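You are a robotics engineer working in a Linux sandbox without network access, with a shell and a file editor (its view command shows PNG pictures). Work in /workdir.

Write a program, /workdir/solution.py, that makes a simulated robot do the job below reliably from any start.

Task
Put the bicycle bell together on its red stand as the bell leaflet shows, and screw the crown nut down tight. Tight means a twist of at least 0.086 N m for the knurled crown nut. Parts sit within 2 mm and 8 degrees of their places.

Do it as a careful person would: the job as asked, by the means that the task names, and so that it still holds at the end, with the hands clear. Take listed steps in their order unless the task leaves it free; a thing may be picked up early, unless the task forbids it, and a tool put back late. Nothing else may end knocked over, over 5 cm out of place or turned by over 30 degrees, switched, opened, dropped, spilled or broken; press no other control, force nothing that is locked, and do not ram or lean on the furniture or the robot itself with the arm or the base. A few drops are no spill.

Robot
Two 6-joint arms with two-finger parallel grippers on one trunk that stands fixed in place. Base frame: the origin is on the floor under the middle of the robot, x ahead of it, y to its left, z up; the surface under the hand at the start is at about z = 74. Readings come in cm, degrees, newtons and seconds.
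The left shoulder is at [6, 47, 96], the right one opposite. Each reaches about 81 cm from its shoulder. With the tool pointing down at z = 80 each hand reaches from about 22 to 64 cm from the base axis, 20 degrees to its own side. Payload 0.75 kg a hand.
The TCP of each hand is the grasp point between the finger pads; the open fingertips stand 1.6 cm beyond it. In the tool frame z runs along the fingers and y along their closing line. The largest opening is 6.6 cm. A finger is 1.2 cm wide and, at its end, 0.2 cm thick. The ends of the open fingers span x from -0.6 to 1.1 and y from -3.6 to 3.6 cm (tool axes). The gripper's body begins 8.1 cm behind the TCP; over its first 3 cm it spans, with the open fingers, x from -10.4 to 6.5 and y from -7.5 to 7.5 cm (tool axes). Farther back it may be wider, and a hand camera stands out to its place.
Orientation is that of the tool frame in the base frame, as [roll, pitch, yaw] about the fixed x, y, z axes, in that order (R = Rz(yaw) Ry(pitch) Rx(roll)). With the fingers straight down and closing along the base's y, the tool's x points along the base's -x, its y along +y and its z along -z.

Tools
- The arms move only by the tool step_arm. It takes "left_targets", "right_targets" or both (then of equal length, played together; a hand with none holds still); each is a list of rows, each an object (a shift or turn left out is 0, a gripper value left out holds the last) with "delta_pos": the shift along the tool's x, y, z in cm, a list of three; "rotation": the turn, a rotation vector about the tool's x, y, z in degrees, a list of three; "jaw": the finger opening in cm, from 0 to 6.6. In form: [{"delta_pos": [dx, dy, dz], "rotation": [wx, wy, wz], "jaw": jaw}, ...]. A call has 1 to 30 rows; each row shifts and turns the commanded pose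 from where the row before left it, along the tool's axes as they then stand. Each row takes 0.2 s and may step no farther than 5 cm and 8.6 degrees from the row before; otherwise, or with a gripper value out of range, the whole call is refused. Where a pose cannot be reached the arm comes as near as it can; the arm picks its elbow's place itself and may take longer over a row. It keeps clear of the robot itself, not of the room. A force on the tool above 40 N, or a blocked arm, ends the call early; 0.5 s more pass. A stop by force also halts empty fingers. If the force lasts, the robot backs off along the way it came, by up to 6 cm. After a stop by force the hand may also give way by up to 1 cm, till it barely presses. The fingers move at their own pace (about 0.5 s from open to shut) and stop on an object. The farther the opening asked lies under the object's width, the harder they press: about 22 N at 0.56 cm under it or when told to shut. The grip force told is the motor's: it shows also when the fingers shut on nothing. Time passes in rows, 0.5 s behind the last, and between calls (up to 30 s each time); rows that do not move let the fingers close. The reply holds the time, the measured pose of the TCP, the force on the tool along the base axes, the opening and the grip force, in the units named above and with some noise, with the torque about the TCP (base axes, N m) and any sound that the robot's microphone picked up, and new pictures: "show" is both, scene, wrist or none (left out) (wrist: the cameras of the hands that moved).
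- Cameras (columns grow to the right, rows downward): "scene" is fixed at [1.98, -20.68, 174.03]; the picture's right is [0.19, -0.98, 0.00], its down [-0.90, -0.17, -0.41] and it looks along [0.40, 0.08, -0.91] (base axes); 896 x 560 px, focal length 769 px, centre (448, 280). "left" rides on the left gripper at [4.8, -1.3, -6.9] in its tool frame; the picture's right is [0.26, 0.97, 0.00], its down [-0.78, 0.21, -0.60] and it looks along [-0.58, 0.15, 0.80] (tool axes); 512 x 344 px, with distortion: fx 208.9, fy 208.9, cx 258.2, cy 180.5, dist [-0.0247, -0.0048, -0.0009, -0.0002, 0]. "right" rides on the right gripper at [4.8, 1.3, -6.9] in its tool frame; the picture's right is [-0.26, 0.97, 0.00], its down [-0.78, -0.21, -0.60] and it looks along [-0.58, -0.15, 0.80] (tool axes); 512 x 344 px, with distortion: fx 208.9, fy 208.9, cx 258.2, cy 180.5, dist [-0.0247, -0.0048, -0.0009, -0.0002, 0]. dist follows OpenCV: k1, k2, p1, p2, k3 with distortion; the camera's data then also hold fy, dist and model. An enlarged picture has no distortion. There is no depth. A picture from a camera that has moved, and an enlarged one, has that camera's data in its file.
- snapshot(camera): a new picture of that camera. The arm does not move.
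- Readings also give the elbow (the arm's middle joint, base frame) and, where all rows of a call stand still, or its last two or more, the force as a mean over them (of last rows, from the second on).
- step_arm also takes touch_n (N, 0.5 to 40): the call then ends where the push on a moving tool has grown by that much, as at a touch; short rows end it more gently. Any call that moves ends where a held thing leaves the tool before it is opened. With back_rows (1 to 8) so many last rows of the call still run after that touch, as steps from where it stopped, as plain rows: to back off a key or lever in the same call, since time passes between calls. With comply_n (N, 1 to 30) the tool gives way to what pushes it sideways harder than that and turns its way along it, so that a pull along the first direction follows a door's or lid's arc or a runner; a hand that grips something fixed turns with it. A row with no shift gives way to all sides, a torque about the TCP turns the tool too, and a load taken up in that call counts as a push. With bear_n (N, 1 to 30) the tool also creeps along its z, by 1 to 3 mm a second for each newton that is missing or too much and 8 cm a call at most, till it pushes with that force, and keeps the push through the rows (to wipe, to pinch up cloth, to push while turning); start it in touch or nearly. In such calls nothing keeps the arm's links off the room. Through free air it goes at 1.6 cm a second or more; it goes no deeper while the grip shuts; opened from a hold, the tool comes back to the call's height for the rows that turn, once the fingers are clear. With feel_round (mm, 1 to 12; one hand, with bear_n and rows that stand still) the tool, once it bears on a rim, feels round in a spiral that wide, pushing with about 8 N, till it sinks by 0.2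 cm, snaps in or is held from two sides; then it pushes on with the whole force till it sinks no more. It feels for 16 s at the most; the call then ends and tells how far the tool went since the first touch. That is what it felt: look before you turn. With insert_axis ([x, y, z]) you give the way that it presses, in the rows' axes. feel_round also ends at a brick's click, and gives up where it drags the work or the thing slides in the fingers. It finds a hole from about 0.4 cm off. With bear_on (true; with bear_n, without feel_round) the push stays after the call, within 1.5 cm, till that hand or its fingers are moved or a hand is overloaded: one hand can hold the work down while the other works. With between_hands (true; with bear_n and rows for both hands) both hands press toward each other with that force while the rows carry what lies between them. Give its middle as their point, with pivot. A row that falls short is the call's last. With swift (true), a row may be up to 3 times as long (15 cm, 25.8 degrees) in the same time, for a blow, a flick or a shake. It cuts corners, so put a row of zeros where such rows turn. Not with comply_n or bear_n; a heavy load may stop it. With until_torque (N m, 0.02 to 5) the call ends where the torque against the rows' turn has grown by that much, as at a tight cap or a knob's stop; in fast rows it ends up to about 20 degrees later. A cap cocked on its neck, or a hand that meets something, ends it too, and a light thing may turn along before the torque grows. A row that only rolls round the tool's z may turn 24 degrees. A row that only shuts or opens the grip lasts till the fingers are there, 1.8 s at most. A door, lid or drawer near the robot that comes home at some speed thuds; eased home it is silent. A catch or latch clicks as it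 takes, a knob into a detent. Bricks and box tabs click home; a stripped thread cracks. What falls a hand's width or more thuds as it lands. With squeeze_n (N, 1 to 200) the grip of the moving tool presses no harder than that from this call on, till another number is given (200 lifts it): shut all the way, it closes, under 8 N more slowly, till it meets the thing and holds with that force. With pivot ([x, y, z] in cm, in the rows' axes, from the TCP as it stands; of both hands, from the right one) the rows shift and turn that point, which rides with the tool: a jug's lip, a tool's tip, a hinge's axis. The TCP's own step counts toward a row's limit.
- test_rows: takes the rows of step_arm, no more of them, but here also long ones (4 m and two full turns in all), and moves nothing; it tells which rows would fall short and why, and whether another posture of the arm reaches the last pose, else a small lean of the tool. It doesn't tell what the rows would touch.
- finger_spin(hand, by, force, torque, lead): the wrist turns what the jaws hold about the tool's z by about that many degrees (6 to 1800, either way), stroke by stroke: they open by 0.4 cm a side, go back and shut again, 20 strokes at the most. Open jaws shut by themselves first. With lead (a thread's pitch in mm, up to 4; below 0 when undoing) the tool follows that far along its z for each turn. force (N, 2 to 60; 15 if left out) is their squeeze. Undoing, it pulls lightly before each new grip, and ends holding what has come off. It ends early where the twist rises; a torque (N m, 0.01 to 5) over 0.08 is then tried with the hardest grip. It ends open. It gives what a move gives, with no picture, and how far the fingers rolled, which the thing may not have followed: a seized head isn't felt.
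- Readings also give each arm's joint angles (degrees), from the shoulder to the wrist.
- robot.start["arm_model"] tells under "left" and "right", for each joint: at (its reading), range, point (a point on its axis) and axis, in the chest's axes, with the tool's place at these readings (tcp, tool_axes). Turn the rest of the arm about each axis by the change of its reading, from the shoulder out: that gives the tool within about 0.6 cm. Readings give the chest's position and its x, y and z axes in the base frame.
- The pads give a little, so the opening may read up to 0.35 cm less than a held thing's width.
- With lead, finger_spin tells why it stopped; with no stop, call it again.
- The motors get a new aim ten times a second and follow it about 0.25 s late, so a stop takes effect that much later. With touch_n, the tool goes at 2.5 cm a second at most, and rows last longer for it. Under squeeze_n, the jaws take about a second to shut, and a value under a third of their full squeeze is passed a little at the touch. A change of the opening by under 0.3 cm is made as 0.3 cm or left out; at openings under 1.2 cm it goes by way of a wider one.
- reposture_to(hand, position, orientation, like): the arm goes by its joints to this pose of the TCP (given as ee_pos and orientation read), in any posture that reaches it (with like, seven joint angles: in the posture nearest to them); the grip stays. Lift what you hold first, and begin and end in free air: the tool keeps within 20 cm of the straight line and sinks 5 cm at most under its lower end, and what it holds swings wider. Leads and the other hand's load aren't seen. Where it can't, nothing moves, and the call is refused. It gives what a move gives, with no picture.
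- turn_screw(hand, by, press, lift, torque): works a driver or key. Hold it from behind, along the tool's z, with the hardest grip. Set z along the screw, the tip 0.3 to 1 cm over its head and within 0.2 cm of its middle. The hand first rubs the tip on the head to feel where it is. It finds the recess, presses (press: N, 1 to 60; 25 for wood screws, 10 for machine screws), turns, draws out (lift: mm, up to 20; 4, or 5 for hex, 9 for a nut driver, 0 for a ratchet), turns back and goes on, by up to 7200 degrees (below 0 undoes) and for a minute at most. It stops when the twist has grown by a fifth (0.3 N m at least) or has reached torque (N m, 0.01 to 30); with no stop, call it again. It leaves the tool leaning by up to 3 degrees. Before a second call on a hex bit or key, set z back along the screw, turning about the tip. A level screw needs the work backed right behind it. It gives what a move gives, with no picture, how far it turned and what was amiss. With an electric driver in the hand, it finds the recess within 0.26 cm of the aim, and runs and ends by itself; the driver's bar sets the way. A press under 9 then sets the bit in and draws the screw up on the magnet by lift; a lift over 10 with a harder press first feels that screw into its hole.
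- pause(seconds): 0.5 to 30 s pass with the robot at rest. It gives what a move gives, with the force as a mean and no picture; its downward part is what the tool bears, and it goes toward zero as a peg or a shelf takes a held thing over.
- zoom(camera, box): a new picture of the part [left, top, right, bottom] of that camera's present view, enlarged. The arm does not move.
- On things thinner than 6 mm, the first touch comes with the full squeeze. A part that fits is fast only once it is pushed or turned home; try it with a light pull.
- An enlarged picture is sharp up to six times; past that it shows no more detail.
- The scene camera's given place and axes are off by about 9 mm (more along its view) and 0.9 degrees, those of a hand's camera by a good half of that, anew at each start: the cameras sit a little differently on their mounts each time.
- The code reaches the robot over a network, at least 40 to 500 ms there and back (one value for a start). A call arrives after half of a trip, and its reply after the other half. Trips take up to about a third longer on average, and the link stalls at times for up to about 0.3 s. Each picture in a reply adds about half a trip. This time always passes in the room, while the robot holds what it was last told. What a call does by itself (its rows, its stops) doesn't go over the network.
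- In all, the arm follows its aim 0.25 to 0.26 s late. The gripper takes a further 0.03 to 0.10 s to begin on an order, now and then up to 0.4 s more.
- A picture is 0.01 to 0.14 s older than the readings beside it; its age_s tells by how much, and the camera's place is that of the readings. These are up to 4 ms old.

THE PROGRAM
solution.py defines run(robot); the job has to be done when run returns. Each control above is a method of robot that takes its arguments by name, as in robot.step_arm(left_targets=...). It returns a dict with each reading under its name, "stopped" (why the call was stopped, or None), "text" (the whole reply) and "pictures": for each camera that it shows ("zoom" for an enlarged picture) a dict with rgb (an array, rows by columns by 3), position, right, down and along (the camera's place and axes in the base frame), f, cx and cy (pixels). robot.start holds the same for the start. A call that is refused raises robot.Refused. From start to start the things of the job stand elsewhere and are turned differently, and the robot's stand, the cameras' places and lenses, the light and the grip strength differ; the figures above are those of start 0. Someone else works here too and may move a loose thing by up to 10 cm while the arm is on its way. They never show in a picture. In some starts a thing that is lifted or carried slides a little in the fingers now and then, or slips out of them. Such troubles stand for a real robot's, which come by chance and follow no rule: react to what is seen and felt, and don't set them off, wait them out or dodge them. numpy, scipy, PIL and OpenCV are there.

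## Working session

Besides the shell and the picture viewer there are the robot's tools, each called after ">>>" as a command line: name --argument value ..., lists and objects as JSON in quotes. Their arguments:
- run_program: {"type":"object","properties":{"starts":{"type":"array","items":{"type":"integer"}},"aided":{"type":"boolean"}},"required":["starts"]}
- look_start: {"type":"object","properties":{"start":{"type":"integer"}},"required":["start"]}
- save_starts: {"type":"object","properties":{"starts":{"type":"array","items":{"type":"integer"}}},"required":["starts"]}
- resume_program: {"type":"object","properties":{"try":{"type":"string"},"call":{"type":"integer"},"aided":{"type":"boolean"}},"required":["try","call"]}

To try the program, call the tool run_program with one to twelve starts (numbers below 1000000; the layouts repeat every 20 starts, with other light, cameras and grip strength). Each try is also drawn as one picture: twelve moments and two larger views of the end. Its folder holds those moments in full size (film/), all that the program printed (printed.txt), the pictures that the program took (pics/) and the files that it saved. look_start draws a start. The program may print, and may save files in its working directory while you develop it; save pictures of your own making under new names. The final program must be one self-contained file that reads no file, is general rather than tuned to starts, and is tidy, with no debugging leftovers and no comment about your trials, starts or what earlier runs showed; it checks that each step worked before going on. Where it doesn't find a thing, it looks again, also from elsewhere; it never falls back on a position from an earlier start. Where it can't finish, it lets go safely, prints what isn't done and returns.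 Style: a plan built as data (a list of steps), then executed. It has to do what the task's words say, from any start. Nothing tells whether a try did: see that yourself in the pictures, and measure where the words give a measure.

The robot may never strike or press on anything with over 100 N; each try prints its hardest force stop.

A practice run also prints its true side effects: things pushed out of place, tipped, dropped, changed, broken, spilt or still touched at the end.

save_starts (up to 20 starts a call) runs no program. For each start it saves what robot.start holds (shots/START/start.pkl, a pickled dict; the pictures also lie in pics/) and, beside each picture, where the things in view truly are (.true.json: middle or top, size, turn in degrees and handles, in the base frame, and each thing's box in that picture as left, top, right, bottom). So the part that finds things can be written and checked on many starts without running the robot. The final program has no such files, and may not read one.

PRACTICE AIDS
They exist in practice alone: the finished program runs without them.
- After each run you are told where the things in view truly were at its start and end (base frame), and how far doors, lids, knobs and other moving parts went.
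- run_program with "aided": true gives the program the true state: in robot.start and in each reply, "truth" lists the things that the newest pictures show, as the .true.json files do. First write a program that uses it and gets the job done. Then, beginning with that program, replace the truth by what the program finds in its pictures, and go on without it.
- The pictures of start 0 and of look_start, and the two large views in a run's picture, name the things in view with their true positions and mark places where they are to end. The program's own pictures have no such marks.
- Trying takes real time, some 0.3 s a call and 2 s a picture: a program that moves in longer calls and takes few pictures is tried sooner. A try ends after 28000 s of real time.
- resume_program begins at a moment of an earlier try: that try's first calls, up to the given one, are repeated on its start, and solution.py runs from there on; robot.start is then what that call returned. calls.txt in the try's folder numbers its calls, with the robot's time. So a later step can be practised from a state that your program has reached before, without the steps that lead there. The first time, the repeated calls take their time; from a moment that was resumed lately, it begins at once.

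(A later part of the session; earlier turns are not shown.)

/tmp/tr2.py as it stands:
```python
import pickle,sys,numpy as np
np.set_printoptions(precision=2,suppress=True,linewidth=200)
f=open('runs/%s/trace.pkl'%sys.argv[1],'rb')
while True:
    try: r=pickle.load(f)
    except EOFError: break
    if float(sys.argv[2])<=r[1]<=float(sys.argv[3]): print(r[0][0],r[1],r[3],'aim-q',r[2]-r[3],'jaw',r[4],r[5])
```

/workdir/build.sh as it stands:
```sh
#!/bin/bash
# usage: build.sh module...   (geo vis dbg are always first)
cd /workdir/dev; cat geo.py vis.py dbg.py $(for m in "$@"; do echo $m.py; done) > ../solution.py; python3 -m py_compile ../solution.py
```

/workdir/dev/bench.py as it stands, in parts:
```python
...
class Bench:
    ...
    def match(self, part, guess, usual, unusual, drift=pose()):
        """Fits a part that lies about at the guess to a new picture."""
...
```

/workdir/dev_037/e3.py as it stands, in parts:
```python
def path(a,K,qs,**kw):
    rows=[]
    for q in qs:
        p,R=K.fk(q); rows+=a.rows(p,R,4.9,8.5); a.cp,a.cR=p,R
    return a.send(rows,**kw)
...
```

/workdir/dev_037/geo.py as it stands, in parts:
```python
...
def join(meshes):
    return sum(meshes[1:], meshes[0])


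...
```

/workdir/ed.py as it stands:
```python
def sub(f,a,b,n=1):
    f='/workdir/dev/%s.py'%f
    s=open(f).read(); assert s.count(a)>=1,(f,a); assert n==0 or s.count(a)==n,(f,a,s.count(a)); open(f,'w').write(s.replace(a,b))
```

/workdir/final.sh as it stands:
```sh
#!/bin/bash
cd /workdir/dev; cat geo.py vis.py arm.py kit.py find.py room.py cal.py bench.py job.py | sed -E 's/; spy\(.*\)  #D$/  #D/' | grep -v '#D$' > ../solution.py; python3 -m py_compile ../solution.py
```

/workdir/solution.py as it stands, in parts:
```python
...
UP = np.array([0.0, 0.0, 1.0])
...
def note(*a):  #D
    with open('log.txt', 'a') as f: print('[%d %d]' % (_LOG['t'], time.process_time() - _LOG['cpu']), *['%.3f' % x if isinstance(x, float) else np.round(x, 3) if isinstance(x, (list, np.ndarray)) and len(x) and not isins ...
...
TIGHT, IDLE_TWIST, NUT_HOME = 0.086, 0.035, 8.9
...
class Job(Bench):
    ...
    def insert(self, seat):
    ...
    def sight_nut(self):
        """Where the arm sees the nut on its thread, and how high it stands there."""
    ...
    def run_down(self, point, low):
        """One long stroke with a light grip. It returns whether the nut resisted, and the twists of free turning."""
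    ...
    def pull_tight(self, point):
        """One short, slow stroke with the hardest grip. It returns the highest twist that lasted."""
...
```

```bash
cd /workdir && for d in runs/03[3-7]_*; do [ -f $d/log.txt ] && sed -n '/===== lever/,/===== spring/p' $d/log.txt | grep "pick lever\|held lever\|SETB\|INSPECT\|STRAI" | awk -v d=${d#runs/} 'BEGIN{printf "%s ", d} /pick lever/{i=index($0," w "); printf "| %s %s z%s ", $5, substr($0,i+3,4), substr($0,index($0,"tool z")+8,6)} /held lever/{printf "%s%s ", substr($5,1,4), $6} /SETB/{printf "SETBACK "} /STRAI/{printf "STRAIGHTEN "} /INSP/{printf "I "} END{print ""}' | cut -c1-200; done
```

```text
033_start402 | right 1.49 z 0.    0.52n197 0.29n184 0.57n191 0.55n194 0.58n195 I I I I I I I I I I I 
033_start407 | right 0.98 z-0.407 0.64n285 0.63n287 0.63n288 0.64n287 I I I I I STRAIGHTEN I I I I I STRAIGHTEN I I I 
033_start409 | left 1.49 z 0.    0.70n255 0.63n253 0.64n251 0.62n251 I I I I I I I I I I I 
033_start410 | right 0.98 z 0.105 0.47n179 0.49n178 0.47n180 0.46n181 I 
033_start411 | left 1.49 z 0.    0.63n256 0.60n254 0.58n254 0.57n257 I I I SETBACK I I I I I STRAIGHTEN I I I I I 
033_start415 | left 1.49 z 0.    0.59n210 0.57n214 0.57n215 0.59n216 I I I I I I I I I I I 
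033_start416 | right 0.98 z-0.208 0.49n66 0.61n65 0.62n61 0.60n60 I I I I I STRAIGHTEN I STRAIGHTEN I I I STRAIGHTEN I I I I I 
033_start417 | right 1.49 z-0.    0.76n210 | right 0.98 z-0.5   0.63n273 0.66n272 0.63n275 0.62n279 I I I I I I I I I I I 
035_start501 | right 1.49 z 0.    0.35n234 0.55n240 0.57n240 0.57n240 I I I I I I I I I I I 
035_start503 | left 0.98 z-0.309 0.70n293 0.62n296 0.62n297 0.64n296 I I I I I I I I I STRAIGHTEN I I I 
035_start504 | right 1.49 z 0.    0.58n297 SETBACK | right 1.49 z 0.    0.57n254 0.62n253 0.58n255 0.58n252 I I I I I SETBACK I I STRAIGHTEN I STRAIGHTEN I I I I I 
035_start505 | right 0.98 z-0.208 0.53n69 0.53n67 0.59n66 0.50n65 I I I I I STRAIGHTEN I STRAIGHTEN I STRAIGHTEN I STRAIGHTEN I STRAIGHTEN SETBACK I I I I I I 
035_start506 | right 0.98 z-0.5   0.67n270 0.62n257 0.65n264 0.63n264 0.61n264 I I I I I I I I I I I 
035_start508 | right 0.98 z-0.407 0.65n279 0.66n278 0.65n279 0.66n279 I I I I I I I I I I I 
035_start510 | right 0.98 z 0.105 0.49n185 0.47n180 0.46n179 0.44n181 0.40n178 I I I I I I I I I I I 
035_start512 | right 0.98 z 0.309 0.53n214 | left 0.98 z 0.208 0.44n62 0.49n62 0.44n62 0.49n61 I I I I I STRAIGHTEN I I I I I I I 
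035_start513 | right 1.49 z 0.    0.54n218 0.51n215 0.52n214 0.51n208 I I I I I I I I I I I 
035_start514 | right 0.98 z 0.208 0.32n54 0.48n53 0.51n52 0.39n55 I I I I I SETBACK I I I I I I 
035_start518 | right 1.49 z-0.    0.54n241 0.59n238 0.55n241 0.54n243 I I I I I I I I I I I 
035_start519 | right 1.49 z 0.    0.53n194 0.54n198 0.53n203 0.52n200 I I I I I I I I I I I 
036_start510 
037_start600 | right 1.49 z-0.    0.65n229 0.59n229 0.58n229 0.56n229 I 
037_start602 | right 1.49 z 0.    0.50n225 0.55n219 0.52n221 0.51n222 I 
037_start604 | right 1.49 z 0.    0.59n289 0.56n290 0.58n292 0.57n292 I 
037_start605 | right 0.98 z-0.208 0.56n93 0.46n95 0.45n99 0.50n99 0.52n100 I 
037_start607 | right 0.98 z-0.407 0.64n279 0.56n264 0.64n271 0.61n272 0.60n273 I 
037_start609 | left 1.49 z 0.    0.59n118 0.67n118 0.68n120 0.69n118 I 
037_start610 | right 0.98 z 0.105 0.52n103 0.49n97 0.49n103 0.45n101 I 
037_start611 | left 1.49 z 0.    0.64n245 0.61n248 0.59n246 0.59n251 I 
037_start614 | right 0.98 z 0.208 0.20n91 SETBACK | right 0.98 z 0.309 0.20n108 SETBACK | right 0.98 z 0.309 0.22n121 SETBACK | right 0.98 z 0.309 0.21n107 SETBACK | right 0.98 z 0.309 0.20n106 SETBAC
037_start615 | left 1.49 z 0.    0.69n236 0.68n240 0.66n241 0.67n240 I 
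037_start616 | right 0.98 z-0.208 0.52n175 0.47n173 0.48n173 0.47n175 0.43n175 I 
037_start617 | right 1.49 z-0.    0.67n183 | right 0.98 z-0.5   0.63n273 0.66n283 0.66n277 0.64n277 0.65n276 I 
```

```bash
cd /workdir && cat > /tmp/low.py <<'E'
import sys,re,glob,collections,numpy as np
D=collections.defaultdict(list)
for f in sorted(glob.glob('runs/%s*/log.txt'%sys.argv[1])):
    s=f.split('start')[1].split('/')[0]; cur=''
    for l in open(f):
        m=re.match(r'\[(\d+) \d+\] +(.*)',l)
        if not m: continue
        t,x=m[1],m[2]
        if x.startswith('====='): cur=x[6:]
        m=re.match(r'(look|held|drift) ?([a-z ]*?) ?(\d\.\d\d)/(\d\.\d\d)',x)
        if m:
            a,b=float(m[3]),float(m[4]); D[m[1],(m[2] or cur).replace('first ','').replace('second ','')].append((a if b<a+.05 else b,s,t))
for k in sorted(D):
    v=sorted(D[k]); print('%-14s n%3d med %.2f  '%(' '.join(k),len(v),np.median([a for a,_,_ in v])),' '.join('%.2f(%s@%s)'%x for x in v[:6]))
E
python3 /tmp/low.py 037; grep -c "tight route" runs/037*/log.txt | tr '\n' ' ' | sed 's/runs.037_start//g; s/.log.txt//g'; echo; grep -h "STAND SLID" runs/037*/log.txt | wc -l; for d in runs/037*; do echo -n "${d#runs/037_start}: "; grep "PULL" $d/log.txt | awk '{printf "%s ", $5} END{print " -> " $6, $7, $9}'; done
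```

```text
drift dome     n 43 med 0.64   0.47(611@1566) 0.53(600@1831) 0.55(602@1490) 0.56(604@1445) 0.56(616@1398) 0.58(610@1444)
drift gear     n 40 med 0.64   0.50(600@800) 0.51(604@755) 0.51(611@712) 0.51(611@770) 0.53(602@733) 0.53(610@703)
drift lever    n 51 med 0.61   0.22(614@1167) 0.25(610@370) 0.25(614@1167) 0.34(610@442) 0.36(610@383) 0.40(610@370)
drift nut      n178 med 0.64   0.36(605@2238) 0.38(605@1730) 0.38(605@2303) 0.39(605@1816) 0.39(605@2351) 0.39(605@2416)
drift pinion   n 70 med 0.64   0.42(600@964) 0.42(602@880) 0.46(604@909) 0.50(602@888) 0.50(605@898) 0.52(604@918)
drift ring     n113 med 0.56   0.34(604@1252) 0.37(610@1226) 0.38(604@1211) 0.38(610@1176) 0.41(604@1218) 0.41(610@1167)
drift rotor    n 66 med 0.64   0.48(600@1099) 0.48(600@1165) 0.48(602@1038) 0.50(604@1018) 0.52(602@1086) 0.52(610@978)
drift spring   n 50 med 0.61   0.51(617@1006) 0.52(607@604) 0.54(604@626) 0.54(617@934) 0.55(602@507) 0.55(602@581)
held dome      n 44 med 0.68   0.46(610@1378) 0.49(604@1343) 0.52(611@1504) 0.53(616@1380) 0.54(610@1341) 0.54(611@1488)
held gear      n 41 med 0.69   0.59(610@662) 0.59(610@667) 0.63(610@688) 0.64(611@712) 0.64(611@725) 0.64(615@761)
held lever     n 58 med 0.56   0.20(614@466) 0.21(614@876) 0.23(614@1047) 0.24(614@959) 0.25(614@554) 0.26(614@719)
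held nut       n 40 med 0.68   0.49(610@1489) 0.52(616@1436) 0.55(604@1489) 0.58(604@1499) 0.59(610@1557) 0.61(604@1527)
held pinion    n 60 med 0.76   0.43(616@852) 0.52(611@825) 0.56(610@745) 0.60(600@853) 0.62(607@763) 0.64(605@813)
held ring      n 80 med 0.68   0.48(611@1211) 0.51(616@1188) 0.56(610@1148) 0.57(615@1349) 0.58(611@1239) 0.59(611@1231)
held rotor     n 60 med 0.57   0.51(602@946) 0.51(602@976) 0.52(602@1013) 0.52(602@941) 0.52(610@962) 0.52(611@973)
held spring    n 40 med 0.55   0.40(602@513) 0.42(610@577) 0.43(602@554) 0.43(610@527) 0.44(602@507) 0.45(610@543)
look dome      n 32 med 0.60   0.38(610@1286) 0.49(602@1490) 0.49(617@1870) 0.50(600@1831) 0.50(604@1328) 0.50(610@1292)
look gear      n 32 med 0.80   0.70(602@733) 0.72(617@1063) 0.73(600@800) 0.73(604@755) 0.74(616@817) 0.75(617@1185)
look lever     n 83 med 0.53   0.36(614@1028) 0.39(614@1127) 0.39(614@701) 0.39(614@862) 0.40(610@350) 0.40(614@785)
look nut       n168 med 0.56   0.39(610@1455) 0.41(607@1505) 0.43(611@1720) 0.46(600@1946) 0.47(600@1977) 0.47(604@1598)
look pinion    n 30 med 0.62   0.52(611@807) 0.53(604@909) 0.53(611@909) 0.56(616@832) 0.56(617@1207) 0.58(616@927)
look ring      n 60 med 0.60   0.33(611@1181) 0.40(611@1187) 0.42(604@1169) 0.42(610@1126) 0.46(602@1245) 0.51(600@1406)
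look rotor     n 77 med 0.59   0.40(600@1541) 0.42(600@1548) 0.43(600@1308) 0.46(600@1350) 0.47(600@1301) 0.47(600@1343)
look spring    n 45 med 0.36   0.22(609@793) 0.24(609@529) 0.24(609@825) 0.25(609@595) 0.25(609@762) 0.25(609@875)
600:0 602:0 604:0 605:0 607:0 609:0 610:0 611:0 614:0 615:0 616:0 617:2 
1
600: 0.138 0.136 0.178  -> 0.151 8.859 0.030
602: 0.084 0.118 0.120 0.158  -> 0.132 8.816 0.038
604: 0.087 0.142 0.156 0.158  -> 0.152 8.930 0.044
605: 0.074 0.059 0.047 0.078 0.054 0.081 0.062 0.055 0.084 0.068 0.064 0.040 0.030 0.043 0.042 0.091 0.129 0.141  -> 0.120 8.922 0.040
607: 0.140 0.164 0.175  -> 0.160 8.879 0.028
609:  ->   
610: 0.123 0.141 0.195  -> 0.153 8.911 0.034
611: 0.093 0.120 0.114 0.156  -> 0.130 8.873 0.034
614:  ->   
615: 0.120 0.168 0.168  -> 0.152 8.832 0.030
616: 0.134 0.134 0.184  -> 0.151 8.892 0.042
617: 0.176 0.145 0.133  -> 0.151 8.862 0.036
```

```bash
cd /workdir && grep -B2 -A3 "STAND SLID" runs/037*/log.txt | cut -c1-200; grep "tight route" runs/037_start617/log.txt; sed -n '/## step 18/,$p' runs/037_start605/log.txt | grep "NUT\|truth knur\|truth chrome\|hard\|PULL" | sed -E 's/ +/ /g; s/truth knurled crown nut/nut/; s/truth chrome dome/dome/' | awk '/NUT/{printf "\n%s %s ", $1, $NF} /nut/{printf "nut yaw %s t%s ", $(NF-2), $NF} /dome/{printf "dome %s t%s ", $(NF-2), $NF} /hard/{$1="";$2=""; printf "%s", $0}' | cut -c1-170
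```

```text
runs/037_start605/log.txt-[2370 239] PULL 16 0.091 0.059 8.891 idle 0.040
runs/037_start605/log.txt-[2374 242] drift 0.35/0.42 n253 [-0.149  0.201 -0.053 -0.606 -1.142 -0.934]
runs/037_start605/log.txt:[2374 242] STAND SLID
runs/037_start605/log.txt-[2374 243] look nut 0.52/0.53 n304 [ 0.044 -0.088  0.03   0.17   0.306  6.078]
runs/037_start605/log.txt-[2374 243] NUT [ 0.042 -0.085  8.938]
runs/037_start605/log.txt-[2374 243]       truth chrome dome [-0.2  0.1  7.8] yaw 125.000 tilt 1
[1972 182]    tight route -0.505
[1985 184]    tight route -0.437

[1514 9.338] dome 126.000 t1 nut yaw -144.000 t0 
[1546 9.299] dome 126.000 t1 nut yaw 10.000 t0   hard [0.06 0.063 0.062 0.067 0.082 0.117] 1.470 33.000
[1567 9.304] dome 126.000 t1 nut yaw -13.000 t0   hard [0.078 0.038 0.047 0.052 0.065 0.092] 1.470 33.600
[1608 9.347] dome 126.000 t1 nut yaw -41.000 t0   hard [0.052 0.063 0.037 0.065 0.077 0.068] 1.470 32.500
[1650 9.316] dome 126.000 t1 nut yaw -68.000 t0   hard [ 0.064 0.012 -0.002 0.112 0.07 0.096] 1.500 33.100
[1671 9.289] dome 126.000 t1 nut yaw -93.000 t0   hard [0.027 0.076 0.084 0.042 0.063 0.053] 1.470 33.100
[1695 9.236] dome 126.000 t1 nut yaw -112.000 t0   hard [0.013 0.063 0.068 0.1 0.089 0.114] 1.470 33.800
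[1730 9.319] dome 126.000 t1 nut yaw -134.000 t0   hard [0.039 0.06 0.089 0.086 0.054 0.046] 1.470 33.100
[1754 9.301] dome 126.000 t1 nut yaw -161.000 t0   hard [0.045 0.011 0.091 0.072 0.054 0.053] 1.470 33.500
[1783 9.308] dome 126.000 t1 nut yaw 171.000 t0   hard [0.041 0.043 0.047 0.074 0.13 0.089] 1.500 32.700
[1816 9.233] dome 126.000 t1 nut yaw 146.000 t0   hard [0.024 0.038 0.042 0.087 0.074 0.101] 1.500 32.200
[1839 9.282] dome 126.000 t1 nut yaw 126.000 t0   hard [0.05 0.054 0.075 0.065 0.104 0.059] 1.470 33.100
[1867 9.292] dome 126.000 t1 nut yaw 105.000 t0   hard [0.051 0.027 0.06 0.048 0.046 0.072] 1.470 33.200
[1903 9.273] dome 126.000 t1 nut yaw 78.000 t0 
[1931 9.221] dome 126.000 t1 nut yaw 142.000 t0 
[1965 9.146] dome 126.000 t1 nut yaw -159.000 t0 
[1985 9.115] dome 126.000 t1 nut yaw 113.000 t0 
[2007 9.101] dome 126.000 t1 nut yaw 21.000 t0 
[2021 9.071] dome 126.000 t1 nut yaw -69.000 t0 
[2048 9.088] dome 126.000 t1 nut yaw 46.000 t0   hard [0.067 0.047 0.023 0.046 0.035 0.071] 1.470 33.400
[2087 9.008] dome 126.000 t1 nut yaw 19.000 t0 
[2119 8.982] dome 126.000 t1 nut yaw -67.000 t0 
[2140 ] dome 126.000 t1 nut yaw -134.000 t0 
[2165 8.953] dome 126.000 t1 nut yaw 138.000 t0 
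[2202 8.939] dome 126.000 t1 nut yaw 55.000 t0 
[2238 8.897] dome 126.000 t1 nut yaw -31.000 t0   hard [0.057 0.056 0.041 0.075 0.088 0.078] 1.470 33.500
[2262 8.892] dome 126.000 t1 nut yaw -50.000 t0 
[2303 8.865] dome 126.000 t1 nut yaw -156.000 t0   hard [0.06 0.057 0.081 0.057 0.081 0.052] 1.500 32.800
[2327 8.883] dome 126.000 t1 nut yaw -179.000 t0 
[2351 ] dome 126.000 t1 nut yaw 87.000 t0   hard [0.094 0.071 0.049 0.117 0.112 0.144] 1.470 33.300
[2374 8.938] dome 125.000 t1 nut yaw 77.000 t0   hard [0.107 0.18 0.111 0.109 0.149 0.158] 1.470 33.100
[2416 8.919] dome 125.000 t1 nut yaw 64.000 t0   hard [0.084 0.069 0.166 0.184 0.159 0.177] 1.470 33.100
```

```bash
cd /workdir && sed -n '/## step 18/,$p' runs/037_start605/log.txt | grep "spun\|settled" | sed -E 's/ +/ /g' | cut -c1-110 | head -12;  sed -n '/## step 18/,$p' runs/037_start605/log.txt | grep "spun" | sed -E 's/ +/ /g' | cut -c1-110 | sed -n '4,24p'; echo; sed -n '/## step 18/,$p' runs/037_start616/log.txt | grep "spun" | sed -E 's/ +/ /g' | cut -c1-110 | head -12; python3 /tmp/tr2.py 037_start605 1530 1546 | tail -12
```

```text
[1531 158] settled 8 slides left 2 aims 2 s 13 [-0.019 -0.041 -0. 0.173 -0.069 0.004]
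[1536 158] spun True 0.030 1.570 [0.064 0.078 0.016]
[1538 158] spun True -0.020 1.540 [0.08 0.057 0.144]
[1540 158] spun True 0.059 1.540 [-0.042 0.116 -0.001]
[1542 158] spun True 0.045 1.540 [0.127 0.265 0.076]
[1551 160] settled 1 slides left 3 aims 0 s 1 [ 0.051 0.042 0.039 -0.041 -0.073 0.273]
[1592 163] settled 11 slides left 4 aims 2 s 22 [ 0.019 -0.02 -0.096 -0.238 -0.295 0.413]
[1635 166] settled 11 slides left 4 aims 1 s 23 [ 0.019 0.031 -0.114 -0.152 -0.637 0.04 ]
[1656 168] settled 1 slides left 3 aims 0 s 1 [ 0.026 0.052 0.058 -0.01 0.233 0.009]
[1680 171] settled 3 slides left 4 aims 1 s 4 [ 0.049 0.046 0.031 -0.131 0.071 0.197]
[1715 176] settled 8 slides left 3 aims 2 s 13 [-0.055 -0.01 -0.006 0.108 0.235 -0.097]
[1739 180] settled 3 slides left 4 aims 1 s 4 [-0.018 0.052 0.007 0.183 0.299 -0.027]
[1542 158] spun True 0.045 1.540 [0.127 0.265 0.076]
[1913 199] spun True 0.067 1.630 [ 0.092 0.088 -0.008]
[1915 199] spun True 0.002 1.570 [0.087 0.005 0.132]
[1917 199] spun True 0.077 1.500 [-0.029 0.071 0.053]
[1919 199] spun True 0.012 1.540 [0.067 0.125 0.045]
[1921 199] spun True 0.003 1.570 [0.156 0.044 0.07 ]
[1923 199] spun True 0.063 1.500 [ 0.14 -0.07 0.221]
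[1949 201] spun True 0.055 1.630 [ 0.078 0.067 -0.001]
[1951 201] spun True -0.007 1.600 [-0.014 -0.01 0.112]
[1953 201] spun True 0.003 1.540 [-0.124 0.12 -0.003]
[1954 201] spun True 0.049 1.540 [0.061 0.196 0.069]
[1957 201] spun True 0.053 1.570 [0.201 0.09 0.085]
[1958 201] spun True 0.078 1.540 [ 0.171 -0.095 0.184]
[1979 203] spun True 0.058 1.600 [ 0.05 0.074 -0.002]
[1980 203] spun True 0.066 1.470 [0.087 0.091 0.311]
[2001 204] spun True 0.050 1.630 [ 0.07 0.071 -0.001]
[2002 204] spun True -0.003 1.570 [ 0.039 -0.015 0.217]
[2015 206] spun True 0.068 1.600 [0.064 0.107 0.077]
[2016 206] spun True 0.034 1.570 [0.032 0.004 0.242]
[2036 208] spun True 0.059 1.630 [0.096 0.106 0.107]
[2038 208] spun True 0.020 1.570 [0.099 0.026 0.194]

[1530 156] spun True 0.045 1.650 [-0.004 0.071 -0.045]
[1532 156] spun True 0.047 1.610 [-0.064 0.074 0.15 ]
[1534 156] spun True 0.023 1.530 [-0.135 0.181 0.219]
[1559 158] spun True 0.037 1.620 [ 0.027 0.041 -0.009]
[1561 158] spun True 0.049 1.600 [0.045 0.03 0.066]
[1563 158] spun True 0.042 1.530 [0.033 0.009 0.165]
[1565 158] spun True 0.023 1.570 [ 0.035 -0.04 0.095]
[1567 158] spun True 0.054 1.610 [ 0.034 -0.014 0.035]
[1568 158] spun True 0.014 1.530 [ 0.014 -0.014 0.022]
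[1587 161] spun True 0.035 1.620 [0.084 0.071 0.05 ]
[1589 161] spun True 0.024 1.600 [ 0.06 -0. 0.132]
[1591 161] spun True 0.058 1.530 [-0.093 0.042 0.138]
l 1531.2 [ -46.44   54.12   41.99    0.19   70.58 -152.01] aim-q [-0.1  -0.54 -0.62  0.03  0.2   0.01] jaw 2.69 [3.5, -3.1, 1.6]
l 1532.0 [ -46.45   54.14   42.11    0.21   70.51 -152.02] aim-q [ 0.02 -1.19 -0.31  0.    0.03  0.01] jaw 2.69 [6.7, -6.0, 1.9]
l 1534.1 [ -46.44   54.13   42.18    0.3    70.46 -152.02] aim-q [ 0.   -1.18 -0.38 -0.09  0.08  0.02] jaw 1.54 [7.7, -7.4, 4.0]
l 1536.5 [ -46.31   54.09   42.22    0.28   70.22 -100.61] aim-q [-0.13 -1.15 -0.42 -0.07  0.32  0.61] jaw 1.57 [5.8, -4.7, 1.3]
l 1538.0 [-46.36  54.17  41.82   0.3   70.34 -48.24] aim-q [-0.07 -1.22 -0.02 -0.09  0.21  0.24] jaw 1.54 [-4.9, 4.7, -0.5]
l 1540.4 [-46.49  54.1   42.18   0.26  70.28   3.27] aim-q [ 0.05 -1.15 -0.38 -0.06  0.26  0.72] jaw 1.54 [5.7, -6.5, 1.5]
l 1542.0 [-46.41  54.12  41.98   0.45  70.67  55.56] aim-q [-0.03 -1.18 -0.18 -0.25 -0.12  0.44] jaw 1.54 [5.8, -5.6, 3.2]
l 1543.3 [-46.42  54.14  42.12   0.45  70.59  55.99] aim-q [-0.01 -1.2  -0.32 -0.25 -0.05  0.  ] jaw 2.56 [6.6, -5.9, 1.4]
l 1544.5 [-46.42  54.17  42.08   0.28  70.57  -6.71] aim-q [-0.02 -1.23 -0.28 -0.07 -0.03 -0.46] jaw 2.56 [-2.9, 4.1, -0.2]
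l 1545.3 [-46.41  54.21  41.99   0.28  70.77  -6.81] aim-q [-0.01 -1.76 -0.3   0.01 -0.27  0.1 ] jaw 2.56 [-6.0, 6.7, -2.3]
```

```bash
cd /workdir && cat > /tmp/e.py <<'E'
import sys; sys.path.insert(0,'/workdir')
from ed import sub
sub('job', """            point, height = self.sight_nut()
            try:
                if resisted:
                    pulls.append((self.pull_tight(point + 0.42 * UP) - np.mean(idle), height))
                    twist, height = np.mean(pulls[-3:], axis=0)
                    note('PULL', len(pulls), pulls[-1][0], twist, height, 'idle', np.mean(idle))  #D
                    firm = sum(pull > 0.075 for pull, _ in pulls)
                    if firm > 2 and twist > max(0.145 - 0.005 * firm, TIGHT) and height < NUT_HOME + 0.15:
                        return
                    resisted = pulls[-1][0] > 0.045
                else:
                    resisted, twists = self.run_down(point + 0.42 * UP, height < NUT_HOME + 0.15)
                    idle += twists
""", """            point, height = self.sight_nut()
            low = height < NUT_HOME + 0.15
            try:
                if resisted:
                    pull = self.pull_tight(point + 0.42 * UP) - np.mean(idle)
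                    resisted = low and pull > 0.045
                    pulls += [pull] if low else []
                    note('PULL', len(pulls), pull, np.mean(pulls[-3:] or 0), height, 'idle', np.mean(idle))  #D
                    firm = sum(each > 0.075 for each in pulls)
                    if firm > 2 and np.mean(pulls[-3:]) > max(0.145 - 0.005 * firm, TIGHT):
                        return
                else:
                    resisted, twists = self.run_down(point + 0.42 * UP, low)
                    idle += twists
""")
E
python3 /tmp/e.py && ./final.sh && python3 unused.py && awk 'length>120' solution.py | wc -l; ./build.sh arm kit find room cal bench job
```

```text
unused def run
undefined []
0
```

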